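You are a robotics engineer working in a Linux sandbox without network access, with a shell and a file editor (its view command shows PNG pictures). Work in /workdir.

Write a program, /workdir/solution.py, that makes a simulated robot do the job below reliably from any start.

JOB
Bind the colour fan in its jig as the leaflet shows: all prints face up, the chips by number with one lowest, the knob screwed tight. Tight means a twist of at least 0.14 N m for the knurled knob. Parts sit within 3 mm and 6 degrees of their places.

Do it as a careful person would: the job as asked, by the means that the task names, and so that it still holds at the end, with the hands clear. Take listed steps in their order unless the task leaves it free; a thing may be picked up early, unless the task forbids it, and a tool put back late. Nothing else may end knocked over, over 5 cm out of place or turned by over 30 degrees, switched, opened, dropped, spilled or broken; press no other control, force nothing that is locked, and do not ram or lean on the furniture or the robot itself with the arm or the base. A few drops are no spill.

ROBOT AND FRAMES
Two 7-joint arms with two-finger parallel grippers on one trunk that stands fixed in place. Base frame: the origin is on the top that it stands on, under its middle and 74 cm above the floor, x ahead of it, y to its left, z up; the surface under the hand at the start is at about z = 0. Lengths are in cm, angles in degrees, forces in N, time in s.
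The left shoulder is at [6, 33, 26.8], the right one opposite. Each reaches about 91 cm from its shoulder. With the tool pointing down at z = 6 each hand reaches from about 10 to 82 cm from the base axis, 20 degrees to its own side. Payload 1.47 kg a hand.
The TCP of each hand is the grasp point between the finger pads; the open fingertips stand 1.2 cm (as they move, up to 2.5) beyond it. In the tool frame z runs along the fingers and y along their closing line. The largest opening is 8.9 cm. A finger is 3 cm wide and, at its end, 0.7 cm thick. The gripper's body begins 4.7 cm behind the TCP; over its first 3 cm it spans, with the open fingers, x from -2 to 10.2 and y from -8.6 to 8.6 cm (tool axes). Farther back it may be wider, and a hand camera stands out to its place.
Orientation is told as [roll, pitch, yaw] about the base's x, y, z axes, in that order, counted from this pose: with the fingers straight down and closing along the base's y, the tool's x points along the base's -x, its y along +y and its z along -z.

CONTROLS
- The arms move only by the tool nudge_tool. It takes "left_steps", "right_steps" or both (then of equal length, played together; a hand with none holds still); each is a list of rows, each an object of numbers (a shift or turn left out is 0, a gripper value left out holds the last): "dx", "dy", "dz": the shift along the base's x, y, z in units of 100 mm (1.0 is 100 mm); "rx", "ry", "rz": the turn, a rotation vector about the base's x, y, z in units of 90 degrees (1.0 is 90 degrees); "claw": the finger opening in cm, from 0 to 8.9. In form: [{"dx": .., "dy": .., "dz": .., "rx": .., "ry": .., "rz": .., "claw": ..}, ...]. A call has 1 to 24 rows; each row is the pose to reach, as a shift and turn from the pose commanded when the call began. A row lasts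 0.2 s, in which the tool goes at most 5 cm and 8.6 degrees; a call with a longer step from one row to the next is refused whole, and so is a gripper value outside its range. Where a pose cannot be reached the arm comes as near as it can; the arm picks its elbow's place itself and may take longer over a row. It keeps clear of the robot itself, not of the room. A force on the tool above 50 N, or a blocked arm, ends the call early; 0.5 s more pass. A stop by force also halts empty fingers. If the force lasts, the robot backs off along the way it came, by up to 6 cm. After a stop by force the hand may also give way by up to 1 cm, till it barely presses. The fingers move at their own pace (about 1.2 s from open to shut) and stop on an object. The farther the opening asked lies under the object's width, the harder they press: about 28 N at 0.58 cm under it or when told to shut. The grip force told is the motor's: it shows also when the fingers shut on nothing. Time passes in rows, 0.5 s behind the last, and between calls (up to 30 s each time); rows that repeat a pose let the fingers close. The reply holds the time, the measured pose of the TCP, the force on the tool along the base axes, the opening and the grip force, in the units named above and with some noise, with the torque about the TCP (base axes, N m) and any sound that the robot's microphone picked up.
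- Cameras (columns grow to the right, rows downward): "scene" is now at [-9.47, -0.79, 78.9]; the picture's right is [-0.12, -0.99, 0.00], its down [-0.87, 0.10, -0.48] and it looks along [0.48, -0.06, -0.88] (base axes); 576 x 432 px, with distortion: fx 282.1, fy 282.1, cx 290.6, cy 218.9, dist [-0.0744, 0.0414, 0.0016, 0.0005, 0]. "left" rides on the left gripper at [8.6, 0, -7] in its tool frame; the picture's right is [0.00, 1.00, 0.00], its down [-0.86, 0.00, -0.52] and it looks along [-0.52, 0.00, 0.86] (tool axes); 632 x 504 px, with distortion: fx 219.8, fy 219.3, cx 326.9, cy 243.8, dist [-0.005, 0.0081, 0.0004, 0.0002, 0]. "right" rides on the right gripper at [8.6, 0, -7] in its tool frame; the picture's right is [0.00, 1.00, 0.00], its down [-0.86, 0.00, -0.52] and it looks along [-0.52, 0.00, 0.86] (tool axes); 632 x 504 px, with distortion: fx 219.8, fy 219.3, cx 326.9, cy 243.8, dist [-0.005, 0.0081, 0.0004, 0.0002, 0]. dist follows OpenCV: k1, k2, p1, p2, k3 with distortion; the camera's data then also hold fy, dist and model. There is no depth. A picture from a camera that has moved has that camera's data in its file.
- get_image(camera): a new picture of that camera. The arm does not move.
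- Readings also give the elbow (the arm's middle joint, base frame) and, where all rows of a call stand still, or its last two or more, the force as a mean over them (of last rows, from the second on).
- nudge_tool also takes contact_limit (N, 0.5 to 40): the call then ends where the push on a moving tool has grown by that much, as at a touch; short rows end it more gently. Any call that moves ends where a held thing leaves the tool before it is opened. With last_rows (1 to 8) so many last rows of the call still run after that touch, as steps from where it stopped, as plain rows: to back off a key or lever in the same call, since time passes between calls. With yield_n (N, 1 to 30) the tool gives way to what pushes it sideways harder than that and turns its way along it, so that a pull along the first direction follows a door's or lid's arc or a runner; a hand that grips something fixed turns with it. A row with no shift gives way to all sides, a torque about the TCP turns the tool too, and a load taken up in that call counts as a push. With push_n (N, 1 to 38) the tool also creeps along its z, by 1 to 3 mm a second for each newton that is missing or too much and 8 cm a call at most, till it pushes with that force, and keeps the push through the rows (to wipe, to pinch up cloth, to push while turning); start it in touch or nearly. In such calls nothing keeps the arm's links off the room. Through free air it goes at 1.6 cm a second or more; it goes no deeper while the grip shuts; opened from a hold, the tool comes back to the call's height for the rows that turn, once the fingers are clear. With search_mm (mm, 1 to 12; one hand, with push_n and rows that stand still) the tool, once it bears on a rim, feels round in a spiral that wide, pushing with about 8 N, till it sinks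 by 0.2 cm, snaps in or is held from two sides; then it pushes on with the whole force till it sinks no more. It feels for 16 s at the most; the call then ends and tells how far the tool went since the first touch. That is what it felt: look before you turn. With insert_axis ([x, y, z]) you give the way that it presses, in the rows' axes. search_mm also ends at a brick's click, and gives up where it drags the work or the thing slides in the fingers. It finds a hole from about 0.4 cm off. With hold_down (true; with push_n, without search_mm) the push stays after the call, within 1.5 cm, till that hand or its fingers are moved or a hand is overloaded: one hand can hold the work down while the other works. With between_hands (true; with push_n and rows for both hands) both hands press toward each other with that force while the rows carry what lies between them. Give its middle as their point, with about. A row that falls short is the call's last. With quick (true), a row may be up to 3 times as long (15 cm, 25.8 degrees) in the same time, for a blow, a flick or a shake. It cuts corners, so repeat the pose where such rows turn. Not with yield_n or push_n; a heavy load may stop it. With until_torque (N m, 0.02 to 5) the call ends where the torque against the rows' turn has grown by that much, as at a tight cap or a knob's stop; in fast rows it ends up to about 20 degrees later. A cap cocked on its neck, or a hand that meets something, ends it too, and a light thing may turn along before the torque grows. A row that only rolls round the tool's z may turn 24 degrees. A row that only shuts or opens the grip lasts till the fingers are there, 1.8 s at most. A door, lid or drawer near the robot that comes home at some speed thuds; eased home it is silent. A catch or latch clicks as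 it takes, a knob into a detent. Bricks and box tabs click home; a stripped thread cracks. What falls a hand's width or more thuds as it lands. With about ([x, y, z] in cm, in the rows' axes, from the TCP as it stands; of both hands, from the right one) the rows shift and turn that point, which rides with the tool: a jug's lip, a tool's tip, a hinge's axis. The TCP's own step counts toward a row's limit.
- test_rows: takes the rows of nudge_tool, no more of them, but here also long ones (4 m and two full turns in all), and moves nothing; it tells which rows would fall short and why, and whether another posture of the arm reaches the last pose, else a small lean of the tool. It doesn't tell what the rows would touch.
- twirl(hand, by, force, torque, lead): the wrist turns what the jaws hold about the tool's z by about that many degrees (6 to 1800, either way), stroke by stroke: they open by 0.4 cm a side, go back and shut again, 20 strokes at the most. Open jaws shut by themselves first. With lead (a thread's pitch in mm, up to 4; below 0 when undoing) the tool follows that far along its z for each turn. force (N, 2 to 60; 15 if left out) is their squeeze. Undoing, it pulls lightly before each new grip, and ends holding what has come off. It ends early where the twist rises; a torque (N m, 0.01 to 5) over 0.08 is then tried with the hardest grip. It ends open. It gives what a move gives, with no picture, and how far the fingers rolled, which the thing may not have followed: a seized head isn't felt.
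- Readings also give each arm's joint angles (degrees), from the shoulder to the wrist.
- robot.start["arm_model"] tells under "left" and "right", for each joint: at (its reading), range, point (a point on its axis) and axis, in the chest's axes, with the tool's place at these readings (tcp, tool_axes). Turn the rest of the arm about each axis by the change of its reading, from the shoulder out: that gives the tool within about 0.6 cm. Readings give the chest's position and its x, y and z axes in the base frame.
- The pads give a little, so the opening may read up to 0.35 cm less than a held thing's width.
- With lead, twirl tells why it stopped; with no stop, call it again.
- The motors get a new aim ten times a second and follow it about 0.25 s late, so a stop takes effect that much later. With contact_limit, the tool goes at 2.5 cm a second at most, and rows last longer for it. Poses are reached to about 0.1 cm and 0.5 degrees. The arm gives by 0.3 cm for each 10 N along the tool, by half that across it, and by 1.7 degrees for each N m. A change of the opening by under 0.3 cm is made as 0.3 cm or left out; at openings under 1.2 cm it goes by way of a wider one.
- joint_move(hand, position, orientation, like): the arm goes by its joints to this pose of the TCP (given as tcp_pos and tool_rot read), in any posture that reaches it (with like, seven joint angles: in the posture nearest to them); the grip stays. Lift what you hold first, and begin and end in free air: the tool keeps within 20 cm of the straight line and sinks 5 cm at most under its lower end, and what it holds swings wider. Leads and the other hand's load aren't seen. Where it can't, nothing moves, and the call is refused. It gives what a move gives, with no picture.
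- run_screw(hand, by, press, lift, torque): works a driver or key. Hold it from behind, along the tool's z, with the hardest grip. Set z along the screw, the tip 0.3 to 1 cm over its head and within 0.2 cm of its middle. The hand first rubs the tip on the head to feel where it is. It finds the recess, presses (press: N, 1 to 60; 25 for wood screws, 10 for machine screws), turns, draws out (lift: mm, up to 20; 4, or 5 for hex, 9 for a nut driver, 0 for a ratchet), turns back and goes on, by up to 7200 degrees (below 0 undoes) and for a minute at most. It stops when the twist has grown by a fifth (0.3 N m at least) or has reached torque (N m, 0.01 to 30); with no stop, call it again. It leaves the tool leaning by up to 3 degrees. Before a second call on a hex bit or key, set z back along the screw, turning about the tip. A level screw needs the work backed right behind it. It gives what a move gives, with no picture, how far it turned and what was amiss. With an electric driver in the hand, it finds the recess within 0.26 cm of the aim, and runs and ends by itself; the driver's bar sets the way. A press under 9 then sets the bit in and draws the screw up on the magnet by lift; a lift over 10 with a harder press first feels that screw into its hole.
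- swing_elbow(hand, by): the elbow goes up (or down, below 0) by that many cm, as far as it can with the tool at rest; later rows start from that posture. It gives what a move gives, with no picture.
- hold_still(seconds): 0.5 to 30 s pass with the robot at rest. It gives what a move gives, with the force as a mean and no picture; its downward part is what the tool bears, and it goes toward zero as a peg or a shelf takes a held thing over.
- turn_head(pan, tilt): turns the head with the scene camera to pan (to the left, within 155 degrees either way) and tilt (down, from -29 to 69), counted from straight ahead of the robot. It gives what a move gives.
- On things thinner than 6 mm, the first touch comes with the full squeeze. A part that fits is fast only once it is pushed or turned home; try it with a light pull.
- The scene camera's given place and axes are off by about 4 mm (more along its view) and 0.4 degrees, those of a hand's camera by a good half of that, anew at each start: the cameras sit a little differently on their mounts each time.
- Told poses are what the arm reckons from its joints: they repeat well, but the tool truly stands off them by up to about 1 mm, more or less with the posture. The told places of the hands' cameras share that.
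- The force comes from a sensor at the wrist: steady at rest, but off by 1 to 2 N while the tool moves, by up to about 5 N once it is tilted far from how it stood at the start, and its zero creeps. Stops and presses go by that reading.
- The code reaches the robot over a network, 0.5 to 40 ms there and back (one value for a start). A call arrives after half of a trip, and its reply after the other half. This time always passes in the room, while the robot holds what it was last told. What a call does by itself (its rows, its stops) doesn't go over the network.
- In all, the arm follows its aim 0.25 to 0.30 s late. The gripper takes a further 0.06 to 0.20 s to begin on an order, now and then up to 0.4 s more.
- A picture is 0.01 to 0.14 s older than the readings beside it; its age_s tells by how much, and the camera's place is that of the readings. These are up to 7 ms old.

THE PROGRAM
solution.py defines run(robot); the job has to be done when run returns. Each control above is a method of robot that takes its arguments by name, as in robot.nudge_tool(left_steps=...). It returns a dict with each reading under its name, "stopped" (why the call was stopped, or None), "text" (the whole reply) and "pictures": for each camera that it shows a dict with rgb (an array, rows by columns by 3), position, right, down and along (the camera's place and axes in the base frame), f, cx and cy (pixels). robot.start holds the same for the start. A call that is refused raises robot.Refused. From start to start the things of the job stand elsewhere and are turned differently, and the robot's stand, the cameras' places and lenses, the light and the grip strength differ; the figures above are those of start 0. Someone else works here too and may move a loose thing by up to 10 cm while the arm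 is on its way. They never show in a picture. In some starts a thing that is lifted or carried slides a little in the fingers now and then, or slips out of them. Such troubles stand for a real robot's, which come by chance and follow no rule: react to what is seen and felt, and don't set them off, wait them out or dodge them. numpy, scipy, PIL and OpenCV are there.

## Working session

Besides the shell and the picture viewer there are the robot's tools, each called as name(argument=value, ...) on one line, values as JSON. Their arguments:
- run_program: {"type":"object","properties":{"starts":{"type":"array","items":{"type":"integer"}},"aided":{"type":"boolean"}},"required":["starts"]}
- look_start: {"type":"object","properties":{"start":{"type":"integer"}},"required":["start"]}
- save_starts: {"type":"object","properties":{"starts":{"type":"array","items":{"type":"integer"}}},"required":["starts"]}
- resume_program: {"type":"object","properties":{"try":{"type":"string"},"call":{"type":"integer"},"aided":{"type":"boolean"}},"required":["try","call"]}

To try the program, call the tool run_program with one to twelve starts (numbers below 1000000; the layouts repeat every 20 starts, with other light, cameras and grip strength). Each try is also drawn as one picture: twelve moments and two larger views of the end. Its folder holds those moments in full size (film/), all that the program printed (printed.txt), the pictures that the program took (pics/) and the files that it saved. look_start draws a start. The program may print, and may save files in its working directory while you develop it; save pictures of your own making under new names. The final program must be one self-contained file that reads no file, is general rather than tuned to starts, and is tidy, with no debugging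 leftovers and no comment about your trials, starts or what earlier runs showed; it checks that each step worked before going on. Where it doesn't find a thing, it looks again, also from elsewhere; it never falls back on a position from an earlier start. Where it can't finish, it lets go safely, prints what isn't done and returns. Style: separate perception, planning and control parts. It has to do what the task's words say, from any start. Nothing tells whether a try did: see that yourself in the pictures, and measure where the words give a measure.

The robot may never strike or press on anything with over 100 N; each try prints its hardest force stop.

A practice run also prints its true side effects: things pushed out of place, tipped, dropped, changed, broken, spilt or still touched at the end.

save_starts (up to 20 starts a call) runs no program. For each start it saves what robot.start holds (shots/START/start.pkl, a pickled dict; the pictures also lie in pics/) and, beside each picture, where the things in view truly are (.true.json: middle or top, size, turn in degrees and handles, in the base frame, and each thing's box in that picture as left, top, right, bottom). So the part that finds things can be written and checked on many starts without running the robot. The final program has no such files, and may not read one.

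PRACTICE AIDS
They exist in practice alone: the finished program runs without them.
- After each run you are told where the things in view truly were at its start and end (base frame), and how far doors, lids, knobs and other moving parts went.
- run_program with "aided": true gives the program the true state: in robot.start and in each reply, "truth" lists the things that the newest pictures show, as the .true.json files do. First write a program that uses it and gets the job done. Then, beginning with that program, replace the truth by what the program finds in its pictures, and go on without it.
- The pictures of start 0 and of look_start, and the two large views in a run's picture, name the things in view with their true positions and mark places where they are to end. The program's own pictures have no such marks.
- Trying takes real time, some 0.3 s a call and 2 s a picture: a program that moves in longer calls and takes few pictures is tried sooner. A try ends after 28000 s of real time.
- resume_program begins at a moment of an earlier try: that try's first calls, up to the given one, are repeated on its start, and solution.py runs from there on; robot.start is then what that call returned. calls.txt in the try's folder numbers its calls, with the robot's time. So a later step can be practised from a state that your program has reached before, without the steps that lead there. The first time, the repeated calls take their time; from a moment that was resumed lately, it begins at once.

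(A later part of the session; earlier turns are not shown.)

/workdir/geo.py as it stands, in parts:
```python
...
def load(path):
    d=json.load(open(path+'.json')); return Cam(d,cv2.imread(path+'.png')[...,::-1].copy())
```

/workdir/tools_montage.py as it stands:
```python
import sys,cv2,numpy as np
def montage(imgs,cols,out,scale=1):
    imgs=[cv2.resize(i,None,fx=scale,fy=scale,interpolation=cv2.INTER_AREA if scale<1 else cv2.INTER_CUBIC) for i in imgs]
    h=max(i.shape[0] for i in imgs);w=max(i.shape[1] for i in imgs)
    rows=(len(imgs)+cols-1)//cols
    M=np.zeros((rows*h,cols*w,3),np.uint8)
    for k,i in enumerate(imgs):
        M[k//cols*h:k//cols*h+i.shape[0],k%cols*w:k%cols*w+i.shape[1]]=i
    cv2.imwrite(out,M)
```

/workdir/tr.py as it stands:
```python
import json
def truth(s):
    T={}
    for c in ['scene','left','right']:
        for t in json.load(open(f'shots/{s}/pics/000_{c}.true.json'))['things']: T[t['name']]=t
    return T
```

run_program(starts=[52,53,54,55,56,57,58,59,60,61,62,63])

```text
start 52: the program ran to its end; ended at 747 s after 392 calls; force stops 0; side effects: none; picture: runs/044_start52/film.png
truly, at the start (base frame, cm): binding post middle [30.3, -37.7, 3.9], turned -166.0 degrees; back cover middle [37.8, 27.5, 2.2], turned -99.0 degrees; red chip middle [22.1, -25.2, 2.1], turned -88.0 degrees; orange chip middle [21.6, 16.8, 2.1], turned -99.0 degrees; yellow chip middle [36.3, -24.7, 2.1], turned -88.0 degrees; green chip middle [34.5, 8.0, 2.1], turned -99.0 degrees; teal chip middle [23.8, 29.8, 2.1], turned -99.0 degrees; blue chip middle [22.6, -38.3, 2.1], turned -88.0 degrees; purple chip middle [36.7, 21.0, 2.1], turned -99.0 degrees; pink chip middle [21.9, -18.6, 2.1], turned -88.0 degrees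; brown chip middle [20.5, 10.3, 2.1], turned -99.0 degrees; grey chip middle [36.1, -18.1, 2.1], turned -88.0 degrees; silver chip middle [22.7, 23.3, 2.1], turned -99.0 degrees; white chip middle [35.6, 14.5, 2.1], turned -99.0 degrees; title cover middle [22.4, -31.7, 2.2], turned -88.0 degrees; nylon washer middle [33.6, -31.6, 2.1], turned -88.0 degrees
truly, at the end (base frame, cm): binding post middle [21.7, -6.0, 4.2], turned 178.0 degrees; back cover middle [25.6, -6.0, 2.1], turned -90.0 degrees; red chip middle [25.8, -6.0, 2.4], turned -90.0 degrees; orange chip middle [25.7, -6.0, 2.6], turned -90.0 degrees; yellow chip middle [25.7, -6.0, 2.9], turned -90.0 degrees; green chip middle [25.7, -6.0, 3.1], turned -91.0 degrees; teal chip middle [25.7, -6.0, 3.4], turned -90.0 degrees; blue chip middle [25.7, -6.0, 3.6], turned -90.0 degrees; purple chip middle [25.7, -6.0, 3.8], turned -90.0 degrees; pink chip middle [25.7, -6.0, 4.1], turned -90.0 degrees; brown chip middle [25.7, -6.0, 4.3], turned -90.0 degrees; grey chip middle [25.7, -6.0, 4.6], turned -90.0 degrees; silver chip middle [25.7, -6.0, 4.8], turned -90.0 degrees; white chip middle [25.7, -6.0, 5.1], turned -91.0 degrees; title cover middle [25.7, -6.0, 5.3], turned -91.0 degrees; nylon washer middle [21.7, -6.0, 5.7], turned -87.0 degrees
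The fan is bound and the knob is tight.

start 53: the program ran to its end; ended at 865 s after 448 calls; force stops 0; side effects: none; picture: runs/044_start53/film.png
truly, at the start (base frame, cm): binding post middle [38.8, -23.8, 3.9], turned -88.0 degrees; back cover middle [39.5, 41.7, 2.2], turned -87.0 degrees; red chip middle [26.7, -11.0, 2.1], turned -88.0 degrees; orange chip middle [26.1, 27.6, 2.1], turned -87.0 degrees; yellow chip middle [40.9, -10.6, 2.1], turned -88.0 degrees; green chip middle [40.7, 21.9, 2.1], turned -87.0 degrees; teal chip middle [25.3, 40.8, 2.1], turned -87.0 degrees; blue chip middle [27.1, -24.2, 2.1], turned -88.0 degrees; purple chip middle [39.9, 35.1, 2.1], turned -87.0 degrees; pink chip middle [26.5, -4.4, 2.1], turned -88.0 degrees; brown chip middle [26.5, 21.0, 2.1], turned -87.0 degrees; grey chip middle [40.7, -4.0, 2.1], turned -88.0 degrees; silver chip middle [25.7, 34.2, 2.1], turned -87.0 degrees; white chip middle [40.3, 28.5, 2.1], turned -87.0 degrees; title cover middle [26.9, -17.6, 2.2], turned -88.0 degrees; nylon washer middle [38.1, -17.5, 2.1], turned -88.0 degrees
truly, at the end (base frame, cm): binding post middle [26.7, 9.0, 4.2], turned -92.0 degrees; back cover middle [30.7, 9.0, 2.1], turned -89.0 degrees; red chip middle [30.7, 9.0, 2.4], turned -90.0 degrees; orange chip middle [30.7, 9.0, 2.6], turned -90.0 degrees; yellow chip middle [30.7, 9.0, 2.9], turned -90.0 degrees; green chip middle [30.7, 9.0, 3.1], turned -90.0 degrees; teal chip middle [30.7, 9.0, 3.4], turned -90.0 degrees; blue chip middle [30.7, 9.0, 3.6], turned -90.0 degrees; purple chip middle [30.7, 9.0, 3.8], turned -90.0 degrees; pink chip middle [30.7, 9.0, 4.1], turned -90.0 degrees; brown chip middle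 [30.7, 9.0, 4.3], turned -90.0 degrees; grey chip middle [30.7, 9.0, 4.6], turned -90.0 degrees; silver chip middle [30.7, 9.0, 4.8], turned -91.0 degrees; white chip middle [30.7, 9.0, 5.1], turned -91.0 degrees; title cover middle [30.7, 9.0, 5.3], turned -91.0 degrees; nylon washer middle [26.7, 9.0, 5.7], turned -88.0 degrees
The fan is bound and the knob is tight.

start 54: the program ran to its end; ended at 767 s after 410 calls; force stops 0; side effects: none; picture: runs/044_start54/film.png
truly, at the start (base frame, cm): binding post middle [29.0, -27.7, 3.9], turned 53.0 degrees; back cover middle [37.8, 38.7, 2.2], turned -102.0 degrees; red chip middle [18.3, -16.6, 2.1], turned -87.0 degrees; orange chip middle [21.1, 28.7, 2.1], turned -102.0 degrees; yellow chip middle [32.5, -15.8, 2.1], turned -87.0 degrees; green chip middle [33.6, 19.3, 2.1], turned -102.0 degrees; teal chip middle [23.9, 41.6, 2.1], turned -102.0 degrees; blue chip middle [19.0, -29.8, 2.1], turned -87.0 degrees; purple chip middle [36.4, 32.2, 2.1], turned -102.0 degrees; pink chip middle [18.0, -10.0, 2.1], turned -87.0 degrees; brown chip middle [19.8, 22.3, 2.1], turned -102.0 degrees; grey chip middle [32.2, -9.2, 2.1], turned -87.0 degrees; silver chip middle [22.5, 35.2, 2.1], turned -102.0 degrees; white chip middle [35.0, 25.8, 2.1], turned -102.0 degrees; title cover middle [18.7, -23.2, 2.2], turned -87.0 degrees; nylon washer middle [29.9, -22.8, 2.1], turned -87.0 degrees
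truly, at the end (base frame, cm): binding post middle [21.7, 4.0, 4.2], turned 87.0 degrees; back cover middle [25.6, 4.0, 2.1], turned -90.0 degrees; red chip middle [25.7, 4.0, 2.4], turned -90.0 degrees; orange chip middle [25.7, 4.0, 2.6], turned -90.0 degrees; yellow chip middle [25.7, 4.0, 2.9], turned -90.0 degrees; green chip middle [25.7, 4.0, 3.1], turned -90.0 degrees; teal chip middle [25.7, 4.0, 3.4], turned -90.0 degrees; blue chip middle [25.7, 4.0, 3.6], turned -91.0 degrees; purple chip middle [25.7, 4.0, 3.8], turned -90.0 degrees; pink chip middle [25.7, 4.0, 4.1], turned -90.0 degrees; brown chip middle [25.7, 4.0, 4.3], turned -90.0 degrees; grey chip middle [25.7, 4.0, 4.6], turned -91.0 degrees; silver chip middle [25.7, 4.0, 4.8], turned -90.0 degrees; white chip middle [25.7, 4.1, 5.1], turned -90.0 degrees; title cover middle [25.7, 4.0, 5.3], turned -90.0 degrees; nylon washer middle [21.7, 4.0, 5.7], turned -88.0 degrees
chip 6: it does not go down in its place
The fan is bound and the knob is tight.

start 55: the program ran to its end; ended at 794 s after 414 calls; force stops 0; side effects: none; picture: runs/044_start55/film.png
truly, at the start (base frame, cm): binding post middle [34.0, -34.4, 3.9], turned -99.0 degrees; back cover middle [35.5, 31.6, 2.2], turned -90.0 degrees; red chip middle [24.3, -20.2, 2.1], turned -90.0 degrees; orange chip middle [21.4, 18.3, 2.1], turned -90.0 degrees; yellow chip middle [38.5, -20.2, 2.1], turned -90.0 degrees; green chip middle [35.6, 11.8, 2.1], turned -90.0 degrees; teal chip middle [21.3, 31.5, 2.1], turned -90.0 degrees; blue chip middle [24.3, -33.4, 2.1], turned -90.0 degrees; purple chip middle [35.5, 25.0, 2.1], turned -90.0 degrees; pink chip middle [24.3, -13.6, 2.1], turned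 -90.0 degrees; brown chip middle [21.4, 11.7, 2.1], turned -90.0 degrees; grey chip middle [38.5, -13.6, 2.1], turned -90.0 degrees; silver chip middle [21.3, 24.9, 2.1], turned -90.0 degrees; white chip middle [35.6, 18.4, 2.1], turned -90.0 degrees; title cover middle [24.3, -26.8, 2.2], turned -90.0 degrees; nylon washer middle [35.5, -27.0, 2.1], turned -90.0 degrees
truly, at the end (base frame, cm): binding post middle [21.7, -1.0, 4.2], turned -92.0 degrees; back cover middle [25.7, -1.0, 2.1], turned -90.0 degrees; red chip middle [25.7, -1.0, 2.4], turned -90.0 degrees; orange chip middle [25.7, -1.0, 2.6], turned -90.0 degrees; yellow chip middle [25.7, -1.0, 2.9], turned -90.0 degrees; green chip middle [25.7, -1.0, 3.1], turned -90.0 degrees; teal chip middle [25.7, -1.0, 3.4], turned -90.0 degrees; blue chip middle [25.7, -1.0, 3.6], turned -90.0 degrees; purple chip middle [25.7, -1.0, 3.8], turned -90.0 degrees; pink chip middle [25.7, -0.9, 4.1], turned -90.0 degrees; brown chip middle [25.7, -1.0, 4.3], turned -90.0 degrees; grey chip middle [25.7, -1.0, 4.6], turned -90.0 degrees; silver chip middle [25.7, -1.0, 4.8], turned -90.0 degrees; white chip middle [25.7, -1.0, 5.1], turned -90.0 degrees; title cover middle [25.7, -1.0, 5.3], turned -90.0 degrees; nylon washer middle [21.7, -1.0, 5.7], turned -52.0 degrees
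knob: it slipped out of the fingers
The fan is bound and the knob is tight.

start 56: the program ran to its end; ended at 712 s after 363 calls; force stops 0; side effects: none; picture: runs/044_start56/film.png
truly, at the start (base frame, cm): binding post middle [33.1, -33.6, 3.9], turned -10.0 degrees; back cover middle [34.2, 31.9, 2.2], turned -86.0 degrees; red chip middle [22.0, -21.2, 2.1], turned -83.0 degrees; orange chip middle [20.9, 17.8, 2.1], turned -86.0 degrees; yellow chip middle [36.1, -19.4, 2.1], turned -83.0 degrees; green chip middle [35.5, 12.2, 2.1], turned -86.0 degrees; teal chip middle [20.0, 31.0, 2.1], turned -86.0 degrees; blue chip middle [23.7, -34.3, 2.1], turned -83.0 degrees; purple chip middle [34.6, 25.4, 2.1], turned -86.0 degrees; pink chip middle [21.2, -14.7, 2.1], turned -83.0 degrees; brown chip middle [21.3, 11.2, 2.1], turned -86.0 degrees; grey chip middle [35.3, -12.9, 2.1], turned -83.0 degrees; silver chip middle [20.4, 24.4, 2.1], turned -86.0 degrees; white chip middle [35.0, 18.8, 2.1], turned -86.0 degrees; title cover middle [22.8, -27.8, 2.2], turned -83.0 degrees; nylon washer middle [34.0, -26.6, 2.1], turned -83.0 degrees
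truly, at the end (base frame, cm): binding post middle [21.7, -1.0, 4.2], turned -3.0 degrees; back cover middle [25.6, -1.0, 2.1], turned -90.0 degrees; red chip middle [25.7, -1.0, 2.4], turned -90.0 degrees; orange chip middle [25.7, -1.0, 2.6], turned -90.0 degrees; yellow chip middle [25.7, -0.9, 2.9], turned -90.0 degrees; green chip middle [25.6, -1.1, 3.1], turned -90.0 degrees; teal chip middle [25.7, -1.0, 3.4], turned -90.0 degrees; blue chip middle [25.7, -1.0, 3.6], turned -90.0 degrees; purple chip middle [25.7, -0.9, 3.8], turned -90.0 degrees; pink chip middle [25.7, -1.0, 4.1], turned -90.0 degrees; brown chip middle [25.7, -0.9, 4.3], turned -90.0 degrees; grey chip middle [25.7, -1.0, 4.6], turned -90.0 degrees; silver chip middle [25.7, -1.0, 4.8], turned -90.0 degrees; white chip middle [25.7, -0.9, 5.1], turned -90.0 degrees; title cover middle [25.7, -1.0, 5.3], turned -90.0 degrees; nylon washer middle [21.7, -1.0, 5.7], turned -83.0 degrees
The fan is bound and the knob is tight.

start 57: the program ran to its end; ended at 742 s after 392 calls; force stops 0; side effects: none; picture: runs/044_start57/film.png
truly, at the start (base frame, cm): binding post middle [35.2, -33.9, 3.9], turned -93.0 degrees; back cover middle [37.2, 31.9, 2.2], turned -85.0 degrees; red chip middle [24.1, -20.2, 2.1], turned -93.0 degrees; orange chip middle [24.1, 17.6, 2.1], turned -85.0 degrees; yellow chip middle [38.3, -20.8, 2.1], turned -93.0 degrees; green chip middle [38.8, 12.2, 2.1], turned -85.0 degrees; teal chip middle [23.0, 30.7, 2.1], turned -85.0 degrees; blue chip middle [23.5, -33.3, 2.1], turned -93.0 degrees; purple chip middle [37.7, 25.3, 2.1], turned -85.0 degrees; pink chip middle [24.4, -13.6, 2.1], turned -93.0 degrees; brown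 chip middle [24.6, 11.0, 2.1], turned -85.0 degrees; grey chip middle [38.6, -14.2, 2.1], turned -93.0 degrees; silver chip middle [23.5, 24.1, 2.1], turned -85.0 degrees; white chip middle [38.2, 18.7, 2.1], turned -85.0 degrees; title cover middle [23.8, -26.7, 2.2], turned -93.0 degrees; nylon washer middle [35.0, -27.4, 2.1], turned -93.0 degrees
truly, at the end (base frame, cm): binding post middle [26.7, -1.0, 4.2], turned -91.0 degrees; back cover middle [30.6, -1.0, 2.1], turned -90.0 degrees; red chip middle [30.6, -1.0, 2.4], turned -90.0 degrees; orange chip middle [30.7, -1.1, 2.6], turned -90.0 degrees; yellow chip middle [30.7, -1.0, 2.9], turned -90.0 degrees; green chip middle [30.7, -1.0, 3.1], turned -90.0 degrees; teal chip middle [30.7, -0.9, 3.4], turned -90.0 degrees; blue chip middle [30.7, -1.0, 3.6], turned -90.0 degrees; purple chip middle [30.7, -1.0, 3.8], turned -90.0 degrees; pink chip middle [30.7, -1.0, 4.1], turned -90.0 degrees; brown chip middle [30.7, -1.0, 4.3], turned -90.0 degrees; grey chip middle [30.7, -1.0, 4.6], turned -90.0 degrees; silver chip middle [30.7, -1.0, 4.8], turned -90.0 degrees; white chip middle [30.7, -1.0, 5.1], turned -91.0 degrees; title cover middle [30.7, -0.9, 5.3], turned -90.0 degrees; nylon washer middle [26.7, -1.0, 5.7], turned -97.0 degrees
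The fan is bound and the knob is tight.

start 58: the program ran to its end; ended at 704 s after 361 calls; force stops 0; side effects: none; picture: runs/044_start58/film.png
truly, at the start (base frame, cm): binding post middle [33.2, -23.9, 3.9], turned -95.0 degrees; back cover middle [36.4, 43.2, 2.2], turned -101.0 degrees; red chip middle [22.8, -9.7, 2.1], turned -95.0 degrees; orange chip middle [19.9, 33.0, 2.1], turned -101.0 degrees; yellow chip middle [36.9, -11.0, 2.1], turned -95.0 degrees; green chip middle [32.6, 23.7, 2.1], turned -101.0 degrees; teal chip middle [22.5, 45.9, 2.1], turned -101.0 degrees; blue chip middle [21.6, -22.8, 2.1], turned -95.0 degrees; purple chip middle [35.1, 36.7, 2.1], turned -101.0 degrees; pink chip middle [23.4, -3.1, 2.1], turned -95.0 degrees; brown chip middle [18.6, 26.5, 2.1], turned -101.0 degrees; grey chip middle [37.5, -4.4, 2.1], turned -95.0 degrees; white chip middle [33.9, 30.2, 2.1], turned -101.0 degrees; title cover middle [22.2, -16.3, 2.2], turned -95.0 degrees; nylon washer middle [33.3, -17.5, 2.1], turned -95.0 degrees; knurled knob middle [36.7, -26.2, 1.9], turned 88.0 degrees
truly, at the end (base frame, cm): binding post middle [21.7, 9.0, 4.2], turned -92.0 degrees; back cover middle [25.6, 9.0, 2.1], turned -90.0 degrees; red chip middle [25.7, 9.0, 2.4], turned -90.0 degrees; orange chip middle [25.7, 9.0, 2.6], turned -90.0 degrees; yellow chip middle [25.7, 9.0, 2.9], turned -90.0 degrees; green chip middle [25.6, 9.0, 3.1], turned -90.0 degrees; teal chip middle [25.7, 9.0, 3.4], turned -90.0 degrees; blue chip middle [25.7, 9.0, 3.6], turned -89.0 degrees; purple chip middle [25.7, 9.0, 3.8], turned -90.0 degrees; pink chip middle [25.7, 9.0, 4.1], turned -90.0 degrees; brown chip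 middle [25.7, 9.0, 4.3], turned -90.0 degrees; grey chip middle [25.7, 9.0, 4.6], turned -90.0 degrees; silver chip middle [25.7, 9.0, 4.8], turned -90.0 degrees; white chip middle [25.7, 9.0, 5.1], turned -91.0 degrees; title cover middle [25.7, 9.0, 5.3], turned -91.0 degrees; nylon washer middle [21.7, 9.0, 5.7], turned -96.0 degrees
The fan is bound and the knob is tight.

start 59: the program ran to its end; ended at 696 s after 361 calls; force stops 0; side effects: none; picture: runs/044_start59/film.png
truly, at the start (base frame, cm): binding post middle [30.1, -32.2, 3.9], turned -107.0 degrees; back cover middle [37.2, 34.5, 2.2], turned -87.0 degrees; red chip middle [21.7, -20.3, 2.1], turned -88.0 degrees; orange chip middle [23.7, 20.6, 2.1], turned -87.0 degrees; yellow chip middle [35.9, -19.8, 2.1], turned -88.0 degrees; green chip middle [38.2, 14.7, 2.1], turned -87.0 degrees; teal chip middle [23.0, 33.8, 2.1], turned -87.0 degrees; blue chip middle [22.2, -33.5, 2.1], turned -88.0 degrees; purple chip middle [37.5, 27.9, 2.1], turned -87.0 degrees; pink chip middle [21.4, -13.7, 2.1], turned -88.0 degrees; brown chip middle [24.0, 14.0, 2.1], turned -87.0 degrees; grey chip middle [35.6, -13.2, 2.1], turned -88.0 degrees; silver chip middle [23.3, 27.2, 2.1], turned -87.0 degrees; white chip middle [37.9, 21.3, 2.1], turned -87.0 degrees; title cover middle [21.9, -26.9, 2.2], turned -88.0 degrees; nylon washer middle [33.1, -26.7, 2.1], turned -88.0 degrees
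truly, at the end (base frame, cm): binding post middle [21.7, -1.0, 4.2], turned -92.0 degrees; back cover middle [25.6, -1.0, 2.1], turned -91.0 degrees; red chip middle [25.7, -1.0, 2.4], turned -89.0 degrees; orange chip middle [25.7, -1.0, 2.6], turned -90.0 degrees; yellow chip middle [25.7, -1.0, 2.9], turned -90.0 degrees; green chip middle [25.7, -1.1, 3.1], turned -90.0 degrees; teal chip middle [25.7, -1.0, 3.4], turned -90.0 degrees; blue chip middle [25.7, -1.0, 3.6], turned -90.0 degrees; purple chip middle [25.7, -1.0, 3.8], turned -90.0 degrees; pink chip middle [25.7, -1.1, 4.1], turned -90.0 degrees; brown chip middle [25.7, -1.0, 4.3], turned -90.0 degrees; grey chip middle [25.7, -1.1, 4.6], turned -90.0 degrees; silver chip middle [25.7, -1.0, 4.8], turned -90.0 degrees; white chip middle [25.7, -1.0, 5.1], turned -90.0 degrees; title cover middle [25.7, -1.0, 5.3], turned -91.0 degrees; nylon washer middle [21.7, -1.0, 5.7], turned -88.0 degrees
The fan is bound and the knob is tight.

start 60: the program ran to its end; ended at 756 s after 386 calls; force stops 0; side effects: none; picture: runs/044_start60/film.png
truly, at the start (base frame, cm): binding post middle [40.9, -38.5, 3.9], turned -88.0 degrees; back cover middle [40.2, 28.4, 2.2], turned -87.0 degrees; red chip middle [28.7, -25.8, 2.1], turned -88.0 degrees; orange chip middle [26.7, 14.5, 2.1], turned -87.0 degrees; yellow chip middle [42.9, -25.2, 2.1], turned -88.0 degrees; green chip middle [41.3, 8.7, 2.1], turned -87.0 degrees; teal chip middle [26.0, 27.7, 2.1], turned -87.0 degrees; blue chip middle [29.2, -39.0, 2.1], turned -88.0 degrees; purple chip middle [40.5, 21.8, 2.1], turned -87.0 degrees; pink chip middle [28.4, -19.2, 2.1], turned -88.0 degrees; brown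 chip middle [27.1, 7.9, 2.1], turned -87.0 degrees; grey chip middle [42.6, -18.6, 2.1], turned -88.0 degrees; silver chip middle [26.4, 21.1, 2.1], turned -87.0 degrees; white chip middle [40.9, 15.3, 2.1], turned -87.0 degrees; title cover middle [29.0, -32.4, 2.2], turned -88.0 degrees; nylon washer middle [40.2, -32.1, 2.1], turned -88.0 degrees
truly, at the end (base frame, cm): binding post middle [26.7, -6.0, 4.2], turned -93.0 degrees; back cover middle [30.7, -6.0, 2.1], turned -90.0 degrees; red chip middle [30.8, -6.0, 2.4], turned -90.0 degrees; orange chip middle [30.8, -6.0, 2.6], turned -90.0 degrees; yellow chip middle [30.8, -6.0, 2.9], turned -90.0 degrees; green chip middle [30.7, -6.0, 3.1], turned -89.0 degrees; teal chip middle [30.8, -6.0, 3.4], turned -90.0 degrees; blue chip middle [30.7, -5.9, 3.6], turned -90.0 degrees; purple chip middle [30.7, -5.9, 3.8], turned -90.0 degrees; pink chip middle [30.7, -6.0, 4.1], turned -90.0 degrees; brown chip middle [30.7, -6.0, 4.3], turned -90.0 degrees; grey chip middle [30.8, -5.9, 4.6], turned -90.0 degrees; silver chip middle [30.7, -6.0, 4.8], turned -90.0 degrees; white chip middle [30.7, -6.0, 5.1], turned -90.0 degrees; title cover middle [30.8, -5.9, 5.3], turned -90.0 degrees; nylon washer middle [26.7, -6.0, 5.7], turned -86.0 degrees
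The fan is bound and the knob is tight.

start 61: the program ran to its end; ended at 824 s after 450 calls; force stops 0; side effects: none; picture: runs/044_start61/film.png
truly, at the start (base frame, cm): binding post middle [36.2, -28.5, 3.9], turned -90.0 degrees; back cover middle [38.2, 40.8, 2.2], turned -92.0 degrees; red chip middle [24.4, -15.4, 2.1], turned -90.0 degrees; orange chip middle [23.4, 28.2, 2.1], turned -92.0 degrees; yellow chip middle [38.6, -15.3, 2.1], turned -90.0 degrees; green chip middle [37.4, 21.0, 2.1], turned -92.0 degrees; teal chip middle [24.0, 41.4, 2.1], turned -92.0 degrees; blue chip middle [24.5, -28.6, 2.1], turned -90.0 degrees; purple chip middle [37.9, 34.2, 2.1], turned -92.0 degrees; pink chip middle [24.4, -8.8, 2.1], turned -90.0 degrees; brown chip middle [23.2, 21.6, 2.1], turned -92.0 degrees; grey chip middle [38.6, -8.7, 2.1], turned -90.0 degrees; silver chip middle [23.7, 34.8, 2.1], turned -92.0 degrees; white chip middle [37.6, 27.6, 2.1], turned -92.0 degrees; title cover middle [24.5, -22.0, 2.2], turned -90.0 degrees; nylon washer middle [35.7, -22.1, 2.1], turned -90.0 degrees
truly, at the end (base frame, cm): binding post middle [21.7, 4.0, 4.2], turned -93.0 degrees; back cover middle [25.6, 4.1, 2.1], turned -89.0 degrees; red chip middle [25.7, 4.0, 2.4], turned -90.0 degrees; orange chip middle [25.7, 4.1, 2.6], turned -90.0 degrees; yellow chip middle [25.7, 4.0, 2.9], turned -90.0 degrees; green chip middle [25.7, 4.0, 3.1], turned -90.0 degrees; teal chip middle [25.7, 4.0, 3.4], turned -90.0 degrees; blue chip middle [25.6, 4.0, 3.6], turned -90.0 degrees; purple chip middle [25.7, 4.1, 3.8], turned -90.0 degrees; pink chip middle [25.7, 4.0, 4.1], turned -90.0 degrees; brown chip middle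 [25.7, 4.0, 4.3], turned -90.0 degrees; grey chip middle [25.7, 4.0, 4.6], turned -90.0 degrees; silver chip middle [25.7, 4.1, 4.8], turned -90.0 degrees; white chip middle [25.7, 4.0, 5.1], turned -90.0 degrees; title cover middle [25.7, 4.0, 5.3], turned -90.0 degrees; nylon washer middle [21.7, 4.0, 5.7], turned -91.0 degrees
The fan is bound and the knob is tight.

start 62: the program ran to its end; ended at 769 s after 395 calls; force stops 0; side effects: none; picture: runs/044_start62/film.png
truly, at the start (base frame, cm): binding post middle [30.7, -38.7, 3.9], turned -37.0 degrees; back cover middle [34.5, 28.5, 2.2], turned -93.0 degrees; red chip middle [23.7, -27.3, 2.1], turned -97.0 degrees; orange chip middle [19.7, 16.1, 2.1], turned -93.0 degrees; yellow chip middle [37.8, -29.0, 2.1], turned -97.0 degrees; green chip middle [33.5, 8.8, 2.1], turned -93.0 degrees; teal chip middle [20.4, 29.3, 2.1], turned -93.0 degrees; blue chip middle [22.1, -40.4, 2.1], turned -97.0 degrees; purple chip middle [34.2, 22.0, 2.1], turned -93.0 degrees; pink chip middle [24.5, -20.7, 2.1], turned -97.0 degrees; brown chip middle [19.4, 9.5, 2.1], turned -93.0 degrees; grey chip middle [38.6, -22.4, 2.1], turned -97.0 degrees; silver chip middle [20.0, 22.7, 2.1], turned -93.0 degrees; white chip middle [33.9, 15.4, 2.1], turned -93.0 degrees; title cover middle [22.9, -33.9, 2.2], turned -97.0 degrees; nylon washer middle [34.0, -35.4, 2.1], turned -97.0 degrees
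truly, at the end (base frame, cm): binding post middle [21.7, -6.0, 4.2], turned -2.0 degrees; back cover middle [25.7, -6.1, 2.1], turned -90.0 degrees; red chip middle [25.8, -6.0, 2.4], turned -90.0 degrees; orange chip middle [25.7, -6.0, 2.6], turned -90.0 degrees; yellow chip middle [25.7, -6.1, 2.9], turned -90.0 degrees; green chip middle [25.7, -6.0, 3.1], turned -90.0 degrees; teal chip middle [25.7, -6.0, 3.4], turned -90.0 degrees; blue chip middle [25.7, -6.0, 3.6], turned -89.0 degrees; purple chip middle [25.7, -6.0, 3.8], turned -90.0 degrees; pink chip middle [25.7, -6.0, 4.1], turned -90.0 degrees; brown chip middle [25.7, -6.0, 4.3], turned -90.0 degrees; grey chip middle [25.7, -6.0, 4.6], turned -90.0 degrees; silver chip middle [25.7, -6.0, 4.8], turned -90.0 degrees; white chip middle [25.7, -6.0, 5.1], turned -90.0 degrees; title cover middle [25.7, -6.0, 5.3], turned -90.0 degrees; nylon washer middle [21.7, -6.0, 5.7], turned -102.0 degrees
The fan is bound and the knob is tight.

start 63: the program ran to its end; ended at 774 s after 416 calls; force stops 0; side effects: none; picture: runs/044_start63/film.png
truly, at the start (base frame, cm): binding post middle [41.0, -28.4, 3.9], turned -90.0 degrees; back cover middle [38.7, 37.5, 2.2], turned -86.0 degrees; red chip middle [29.3, -15.2, 2.1], turned -90.0 degrees; orange chip middle [25.3, 23.4, 2.1], turned -86.0 degrees; yellow chip middle [43.5, -15.2, 2.1], turned -90.0 degrees; green chip middle [39.9, 17.7, 2.1], turned -86.0 degrees; teal chip middle [24.5, 36.6, 2.1], turned -86.0 degrees; blue chip middle [29.3, -28.4, 2.1], turned -90.0 degrees; purple chip middle [39.1, 30.9, 2.1], turned -86.0 degrees; pink chip middle [29.3, -8.6, 2.1], turned -90.0 degrees; brown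 chip middle [25.8, 16.8, 2.1], turned -86.0 degrees; grey chip middle [43.5, -8.6, 2.1], turned -90.0 degrees; silver chip middle [24.9, 30.0, 2.1], turned -86.0 degrees; white chip middle [39.5, 24.3, 2.1], turned -86.0 degrees; title cover middle [29.3, -21.8, 2.2], turned -90.0 degrees; nylon washer middle [40.5, -22.0, 2.1], turned -90.0 degrees
truly, at the end (base frame, cm): binding post middle [26.7, 4.0, 4.2], turned -92.0 degrees; back cover middle [30.7, 4.0, 2.1], turned -90.0 degrees; red chip middle [30.7, 4.0, 2.4], turned -90.0 degrees; orange chip middle [30.7, 4.0, 2.6], turned -90.0 degrees; yellow chip middle [30.7, 4.0, 2.9], turned -90.0 degrees; green chip middle [30.7, 4.1, 3.1], turned -90.0 degrees; teal chip middle [30.7, 4.0, 3.4], turned -90.0 degrees; blue chip middle [30.7, 4.0, 3.6], turned -90.0 degrees; purple chip middle [30.7, 4.1, 3.8], turned -90.0 degrees; pink chip middle [30.7, 4.0, 4.1], turned -90.0 degrees; brown chip middle [30.7, 4.0, 4.3], turned -90.0 degrees; grey chip middle [30.7, 4.1, 4.6], turned -90.0 degrees; silver chip middle [30.7, 4.0, 4.8], turned -90.0 degrees; white chip middle [30.7, 4.0, 5.1], turned -90.0 degrees; title cover middle [30.7, 4.0, 5.3], turned -90.0 degrees; nylon washer middle [26.7, 4.0, 5.7], turned -91.0 degrees
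The fan is bound and the knob is tight.
```

```bash
cd /workdir && ls runs/044_start55 runs/044_start55/film && cat runs/044_start55/printed.txt && tail -n 14 runs/044_start55/calls.txt | cut -c1-260; cp solution.py solution_final_044.py
```

```text
runs/044_start55:
calls.txt
film
film.png
pics
printed.txt
solution.py

runs/044_start55/film:
00_0s.png
01_35s.png
02_62s.png
03_94s.png
04_121s.png
05_176s.png
06_221s.png
07_312s.png
08_395s.png
09_544s.png
10_654s.png
11_794s.png
knob: it slipped out of the fingers
The fan is bound and the knob is tight.
401 601.2 s get_image
402 602.2 s nudge_tool
403 604.7 s nudge_tool
404 654.1 s twirl
405 704.3 s twirl
406 705.3 s nudge_tool
407 756.7 s twirl
408 772.3 s twirl
409 788.6 s twirl
410 789.6 s nudge_tool
411 790.5 s nudge_tool
412 790.5 s get_image
413 791.8 s nudge_tool
414 793.5 s joint_move
```

View /workdir/runs/044_start55/film.png

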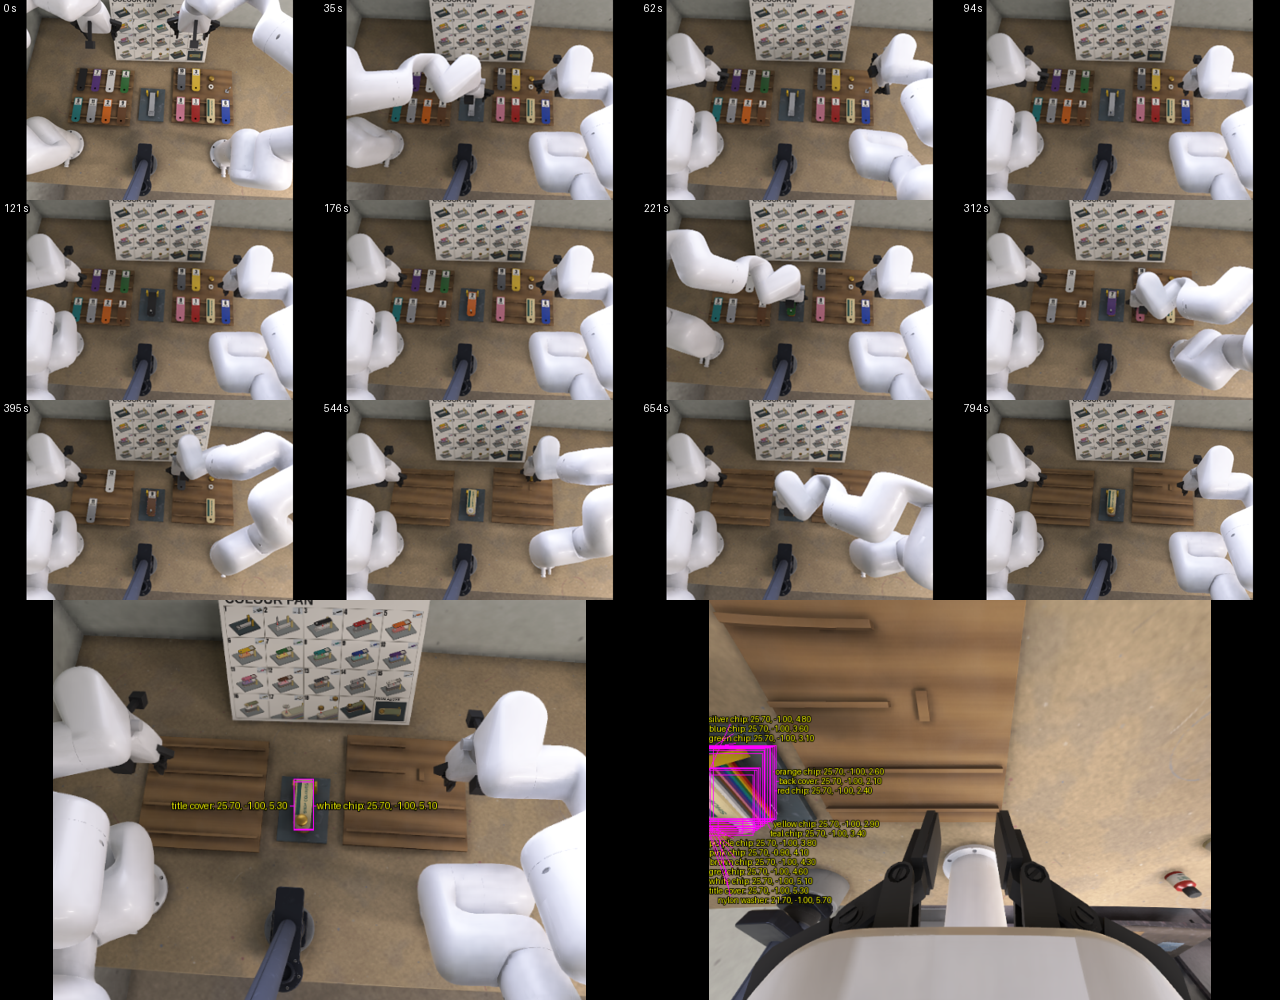

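```bash
cd /workdir && for s in $(seq 52 63); do echo -n "$s: "; grep -B1 twirl runs/044_start$s/calls.txt | awk '$4!=""{if($4=="twirl")printf "%.0f ", $2-p; p=$2}'; echo " | $(tr '\n' ';' < runs/044_start$s/printed.txt)"; done; ls runs/044_start52/pics | tail -4; cat runs/044_start52/pics/$(ls runs/044_start52/pics | grep json | tail -1) | head -c 700; sed -n 1,40p dev.py
```

```text
52: 50 51 59 13  | The fan is bound and the knob is tight.;
53: 50 50 50 12 12  | The fan is bound and the knob is tight.;
54: 50 50 50 13 12  | chip 6: it does not go down in its place;The fan is bound and the knob is tight.;
55: 49 50 51 16 16  | knob: it slipped out of the fingers;The fan is bound and the knob is tight.;
56: 50 51 58 12  | The fan is bound and the knob is tight.;
57: 50 50 50 12 12  | The fan is bound and the knob is tight.;
58: 50 51 51 13 12  | The fan is bound and the knob is tight.;
59: 48 50 56 14  | The fan is bound and the knob is tight.;
60: 50 50 51 13 12  | The fan is bound and the knob is tight.;
61: 48 49 58 12  | The fan is bound and the knob is tight.;
62: 51 51 50 12 12  | The fan is bound and the knob is tight.;
63: 49 50 66 12  | The fan is bound and the knob is tight.;
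426_right.json
426_right.png
440_right.json
440_right.png
{"position": [29.91, -8.14, 17.6], "right": [-0.2567, -0.9664, -0.0002], "down": [-0.8247, 0.219, 0.5216], "along": [-0.504, 0.1341, -0.8532], "f": 219.8, "cx": 326.9, "cy": 243.8, "fy": 219.3, "dist": [-0.005, 0.0081, 0.0004, 0.0002, 0], "model": "radial", "age_s": 0.113}import glob,pickle,json,sys,time,os
exec(''.join(open(f).read() for f in sorted(glob.glob('/workdir/src/*.py'))))
from tools_montage import montage
from tr import truth
np.set_printoptions(precision=2,suppress=True,linewidth=160)
def _tool(d,h): return frame(d[h+'_tcp_pos'],Rotation.from_euler('xyz',d[h+'_tool_rot'],degrees=True).as_matrix()@TOOL_DOWN)
_c, _s = np.cos(np.radians(31.13)), np.sin(np.radians(31.13))
CAM0 = np.array([[0, -_c, -_s, 8.57], [1, 0, 0, 0], [0, -_s, _c, -7.06], [0, 0, 0, 1]])
def exv(run,n,mount=None,gap=8.89):
    d=pickle.load(open(f'runs/{run}/ex_{n}.pkl','rb')); h,p=list(d['pictures'].items())[0]
    v=View(p,mount)
    if 'last' in d: return v.ride_on(_tool(d['last'],h),d['last'][h+'_finger_gap'],7)
    return v.ride_on(v.told@inverse(CAM0),gap,8)
def stv(s,h):
    d=pickle.load(open(f'shots/{s}/start.pkl','rb')); v=View(d['pictures'][h])
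    return v if h=='scene' else v.ride_on(_tool(d,h),8.89,8)
def rv(run,n,mount=None):
    run=f'runs/{run}' if os.path.isdir(f'runs/{run}') else glob.glob(f'runs/{run}*')[0]
    d=pickle.load(open(f'{run}/v{n:03d}.pkl','rb')); v=View.__new__(View); v.__dict__.update(d)
    v.rgb=cv2.imdecode(d['png'],1); v.pixels=v.rgb.astype(np.float32); v.free=np.ones(v.rgb.shape[:2],np.uint8)
    v.findings={}; v.brightness=float(np.median(v.pixels[:300:4, ::4]))
    if mount is not None: v.pose=v.told@mount
    return v.ride_on(v.tool,d['opening'])
def P(pose):
    return '(%.2f %.2f %.2f | %s)'%(*pose[:3,3],' '.join('%.1f'%a for a in Rotation.from_matrix(pose[:3,:3]).as_euler('xyz',degrees=True)))
def draw(view,pix=(),sc=1,crop=None,mask=False,at=None):
    im=view.rgb[...,::-1].copy()
    if mask: im[view.free==0,2]=200
    o=np.zeros(2)
    if crop is not None:
        crop=np.array(crop)
        c=(np.vstack(pix).mean(0) if at is None else np.array(at)).round().astype(int); o=np.maximum(c-crop,0); im=im[o[1]:o[1]+2*crop[1],o[0]:o[0]+2*crop[0]]
        if im.size==0: im=np.zeros((2*crop[1],2*crop[0],3),np.uint8)
    im=cv2.resize(im,None,fx=sc,fy=sc,interpolation=cv2.INTER_CUBIC)
    for k,Q in enumerate(pix):
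        for p in Q:
            q=((p-o+0.5)*sc-0.5).round().astype(int)
            if 0<=q[0]<im.shape[1] and 0<=q[1]<im.shape[0]: cv2.circle(im,tuple(map(int,q)),1 if sc>1.5 else 0,[(0,255,0),(255,0,255),(0,255,255),(255,255,0)][k%4],-1)
    return im
def label(im,t): cv2.putText(im,str(t),(3,14),0,0.5,(0,0,0),3); cv2.putText(im,str(t),(3,14),0,0.5,(0,255,255),1); return im
```

```bash
cd /workdir && python3 - <<'E'
import glob,json,cv2,numpy as np
J={52:(21.7,-6),53:(26.7,9),54:(21.7,4),55:(21.7,-1),56:(21.7,-1),57:(26.7,-1),58:(21.7,9),59:(21.7,-1),60:(26.7,-6),61:(21.7,4),62:(21.7,-6),63:(26.7,4)}
ims=[]
for s,(x,y) in J.items():
    f=sorted(glob.glob(f'runs/044_start{s}/pics/*.png'))[-1]; d=json.load(open(f[:-3]+'json')); im=cv2.imread(f)
    def pr(p):
        q=np.array(p)-d['position']; z=q@d['along']; return np.array([d['cx']+d['f']*(q@d['right'])/z, d['cy']+d['f']*(q@d['down'])/z])
    c=pr((x+2.5,y,5.5)).round().astype(int); o=np.maximum(c-(110,130),0)
    crop=cv2.resize(im[o[1]:o[1]+240,o[0]:o[0]+220],None,fx=1.6,fy=1.6,interpolation=cv2.INTER_CUBIC)
    # where the knob's top rim would be if it is screwed down on the washer (washer top 5.9 + knob 1.35)
    for a in np.linspace(0,2*np.pi,16,endpoint=False):
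        q=((pr((x+1.2*np.cos(a),y+1.2*np.sin(a),7.25))-o+.5)*1.6).astype(int); cv2.circle(crop,tuple(map(int,q)),1,(0,255,0),-1)
    cv2.putText(crop,str(s),(4,18),0,.6,(0,255,255),2); ims.append(cv2.resize(crop,(352,384)))
cv2.imwrite('/tmp/knobs044.png',np.vstack([np.hstack(ims[i:i+4]) for i in (0,4,8)]))
E
```

```text
(no output)
```

View /tmp/knobs044.png

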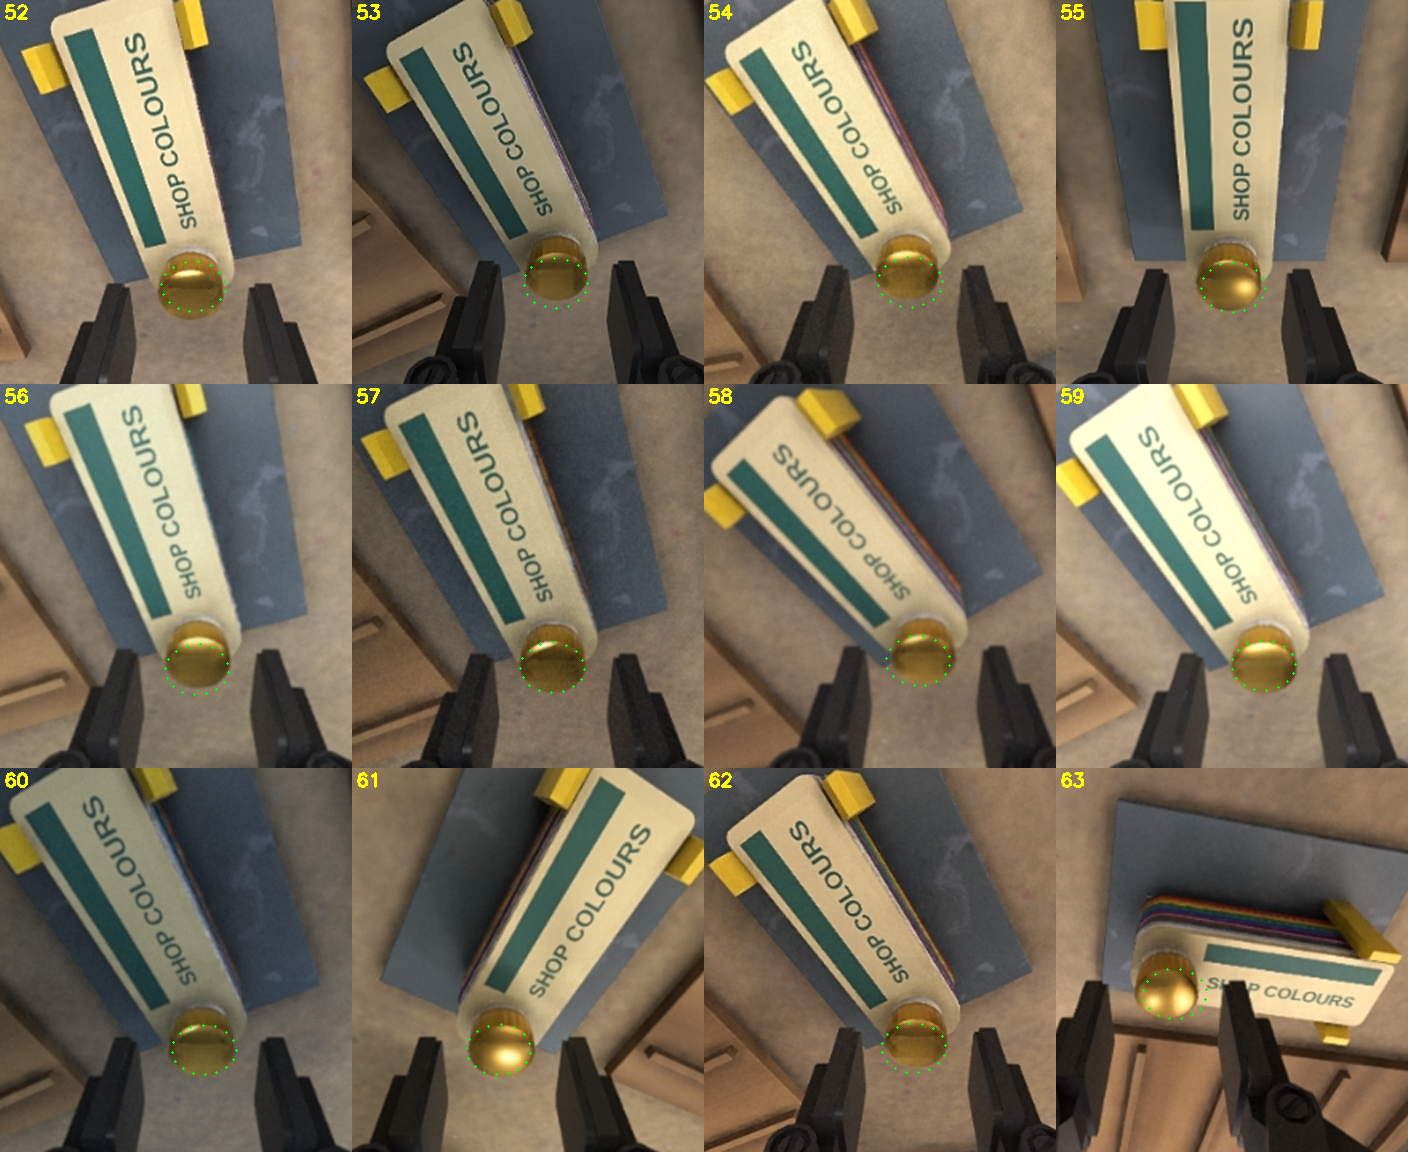

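```bash
cd /workdir && awk '{printf "%s:%s:%s ", $1,$2,substr($4,1,5)}' runs/044_start54/calls.txt | tr ' ' '\n' | sed -n '150,235p' | tr '\n' ' '; echo; ls runs/044_start54/pics | grep png | tr '\n' ' '; echo; ls runs/044_start55/pics | grep png | tail -30 | tr '\n' ' '
```

```text
150:216.2:nudge 151:220.2:nudge 152:222.6:nudge 153:224.0:nudge 154:225.1:nudge 155:225.2:get_i 156:228.8:nudge 157:231.2:joint 158:232.4:nudge 159:232.4:get_i 160:233.4:nudge 161:236.0:nudge 162:237.9:nudge 163:241.7:nudge 164:241.7:get_i 165:242.7:nudge 166:246.7:nudge 167:248.7:nudge 168:250.1:nudge 169:251.2:nudge 170:251.3:get_i 171:253.6:nudge 172:255.5:joint 173:256.7:joint 174:257.9:nudge 175:257.9:get_i 176:258.9:nudge 177:261.3:nudge 178:263.2:nudge 179:266.6:nudge 180:266.6:get_i 181:268.1:nudge 182:271.0:nudge 183:271.9:nudge 184:272.9:nudge 185:272.9:get_i 186:274.4:nudge 187:276.4:nudge 188:277.4:nudge 189:277.4:get_i 190:278.6:nudge 191:281.4:nudge 192:282.4:nudge 193:283.4:nudge 194:283.4:get_i 195:284.8:nudge 196:287.6:nudge 197:288.5:nudge 198:289.5:nudge 199:289.5:get_i 200:290.8:nudge 201:293.6:nudge 202:294.6:nudge 203:295.6:nudge 204:295.6:get_i 205:296.8:nudge 206:299.0:nudge 207:300.0:nudge 208:301.0:nudge 209:304.2:nudge 210:305.6:nudge 211:307.0:nudge 212:309.6:joint 213:309.6:get_i 214:313.8:joint 215:313.8:get_i 216:315.9:joint 217:315.9:get_i 218:318.6:joint 219:318.6:get_i 220:320.8:joint 221:320.8:get_i 222:322.1:joint 223:322.1:get_i 224:323.6:nudge 225:324.8:joint 226:326.0:nudge 227:326.0:get_i 228:327.0:nudge 229:329.4:nudge 230:331.8:nudge 231:335.2:nudge 232:335.2:get_i 233:336.2:nudge 234:340.2:nudge 235:341.9:nudge 
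000_left.png 000_right.png 000_scene.png 004_right.png 008_right.png 013_right.png 018_right.png 022_right.png 026_right.png 028_right.png 032_left.png 035_left.png 040_left.png 045_left.png 050_left.png 053_left.png 055_left.png 060_right.png 065_right.png 070_right.png 076_right.png 082_right.png 088_right.png 096_left.png 102_left.png 109_left.png 116_right.png 123_right.png 130_right.png 136_left.png 142_left.png 149_left.png 154_right.png 160_right.png 167_right.png 173_left.png 178_left.png 185_left.png 190_left.png 196_left.png 202_left.png 208_right.png 213_right.png 219_right.png 223_right.png 228_right.png 234_right.png 239_right.png 249_right.png 251_right.png 253_right.png 255_right.png 258_right.png 260_right.png 264_right.png 269_right.png 276_right.png 281_left.png 287_left.png 293_left.png 299_right.png 304_right.png 310_right.png 316_left.png 321_left.png 328_left.png 333_right.png 338_right.png 345_right.png 350_left.png 355_left.png 362_left.png 366_left.png 371_left.png 378_left.png 383_right.png 388_right.png 393_right.png 398_right.png 402_right.png 406_right.png 411_right.png 416_right.png 422_right.png 426_right.png 430_right.png 434_right.png 439_right.png 445_right.png 459_right.png 
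317_left.png 323_left.png 328_left.png 333_left.png 339_left.png 345_right.png 350_right.png 355_right.png 359_right.png 364_right.png 368_right.png 373_right.png 378_right.png 384_right.png 388_right.png 392_right.png 396_right.png 401_right.png 410_right.png 412_right.png 414_right.png 417_right.png 421_right.png 425_right.png 430_right.png 434_right.png 438_right.png 443_right.png 448_right.png 463_right.png 
```

```bash
cd /workdir && python3 - <<'E'
import cv2,numpy as np
L=[('54',n+'_right') for n in '208 213 219 223 228 234 239 258 264 269 276'.split()]+[('55',n+'_right') for n in '401 410 412 414 417 421 425 430 434 438 443 448 463'.split()]
ims=[]
for s,n in L:
    im=cv2.imread(f'runs/044_start{s}/pics/{n}.png')[60:400,160:500]; im=cv2.resize(im,(270,270))
    cv2.putText(im,s+' '+n[:3],(4,18),0,.6,(0,255,255),2); ims.append(im)
cv2.imwrite('/tmp/mish044.png',np.vstack([np.hstack(ims[i:i+6]) for i in range(0,24,6)]))
E
```

```text
(no output)
```

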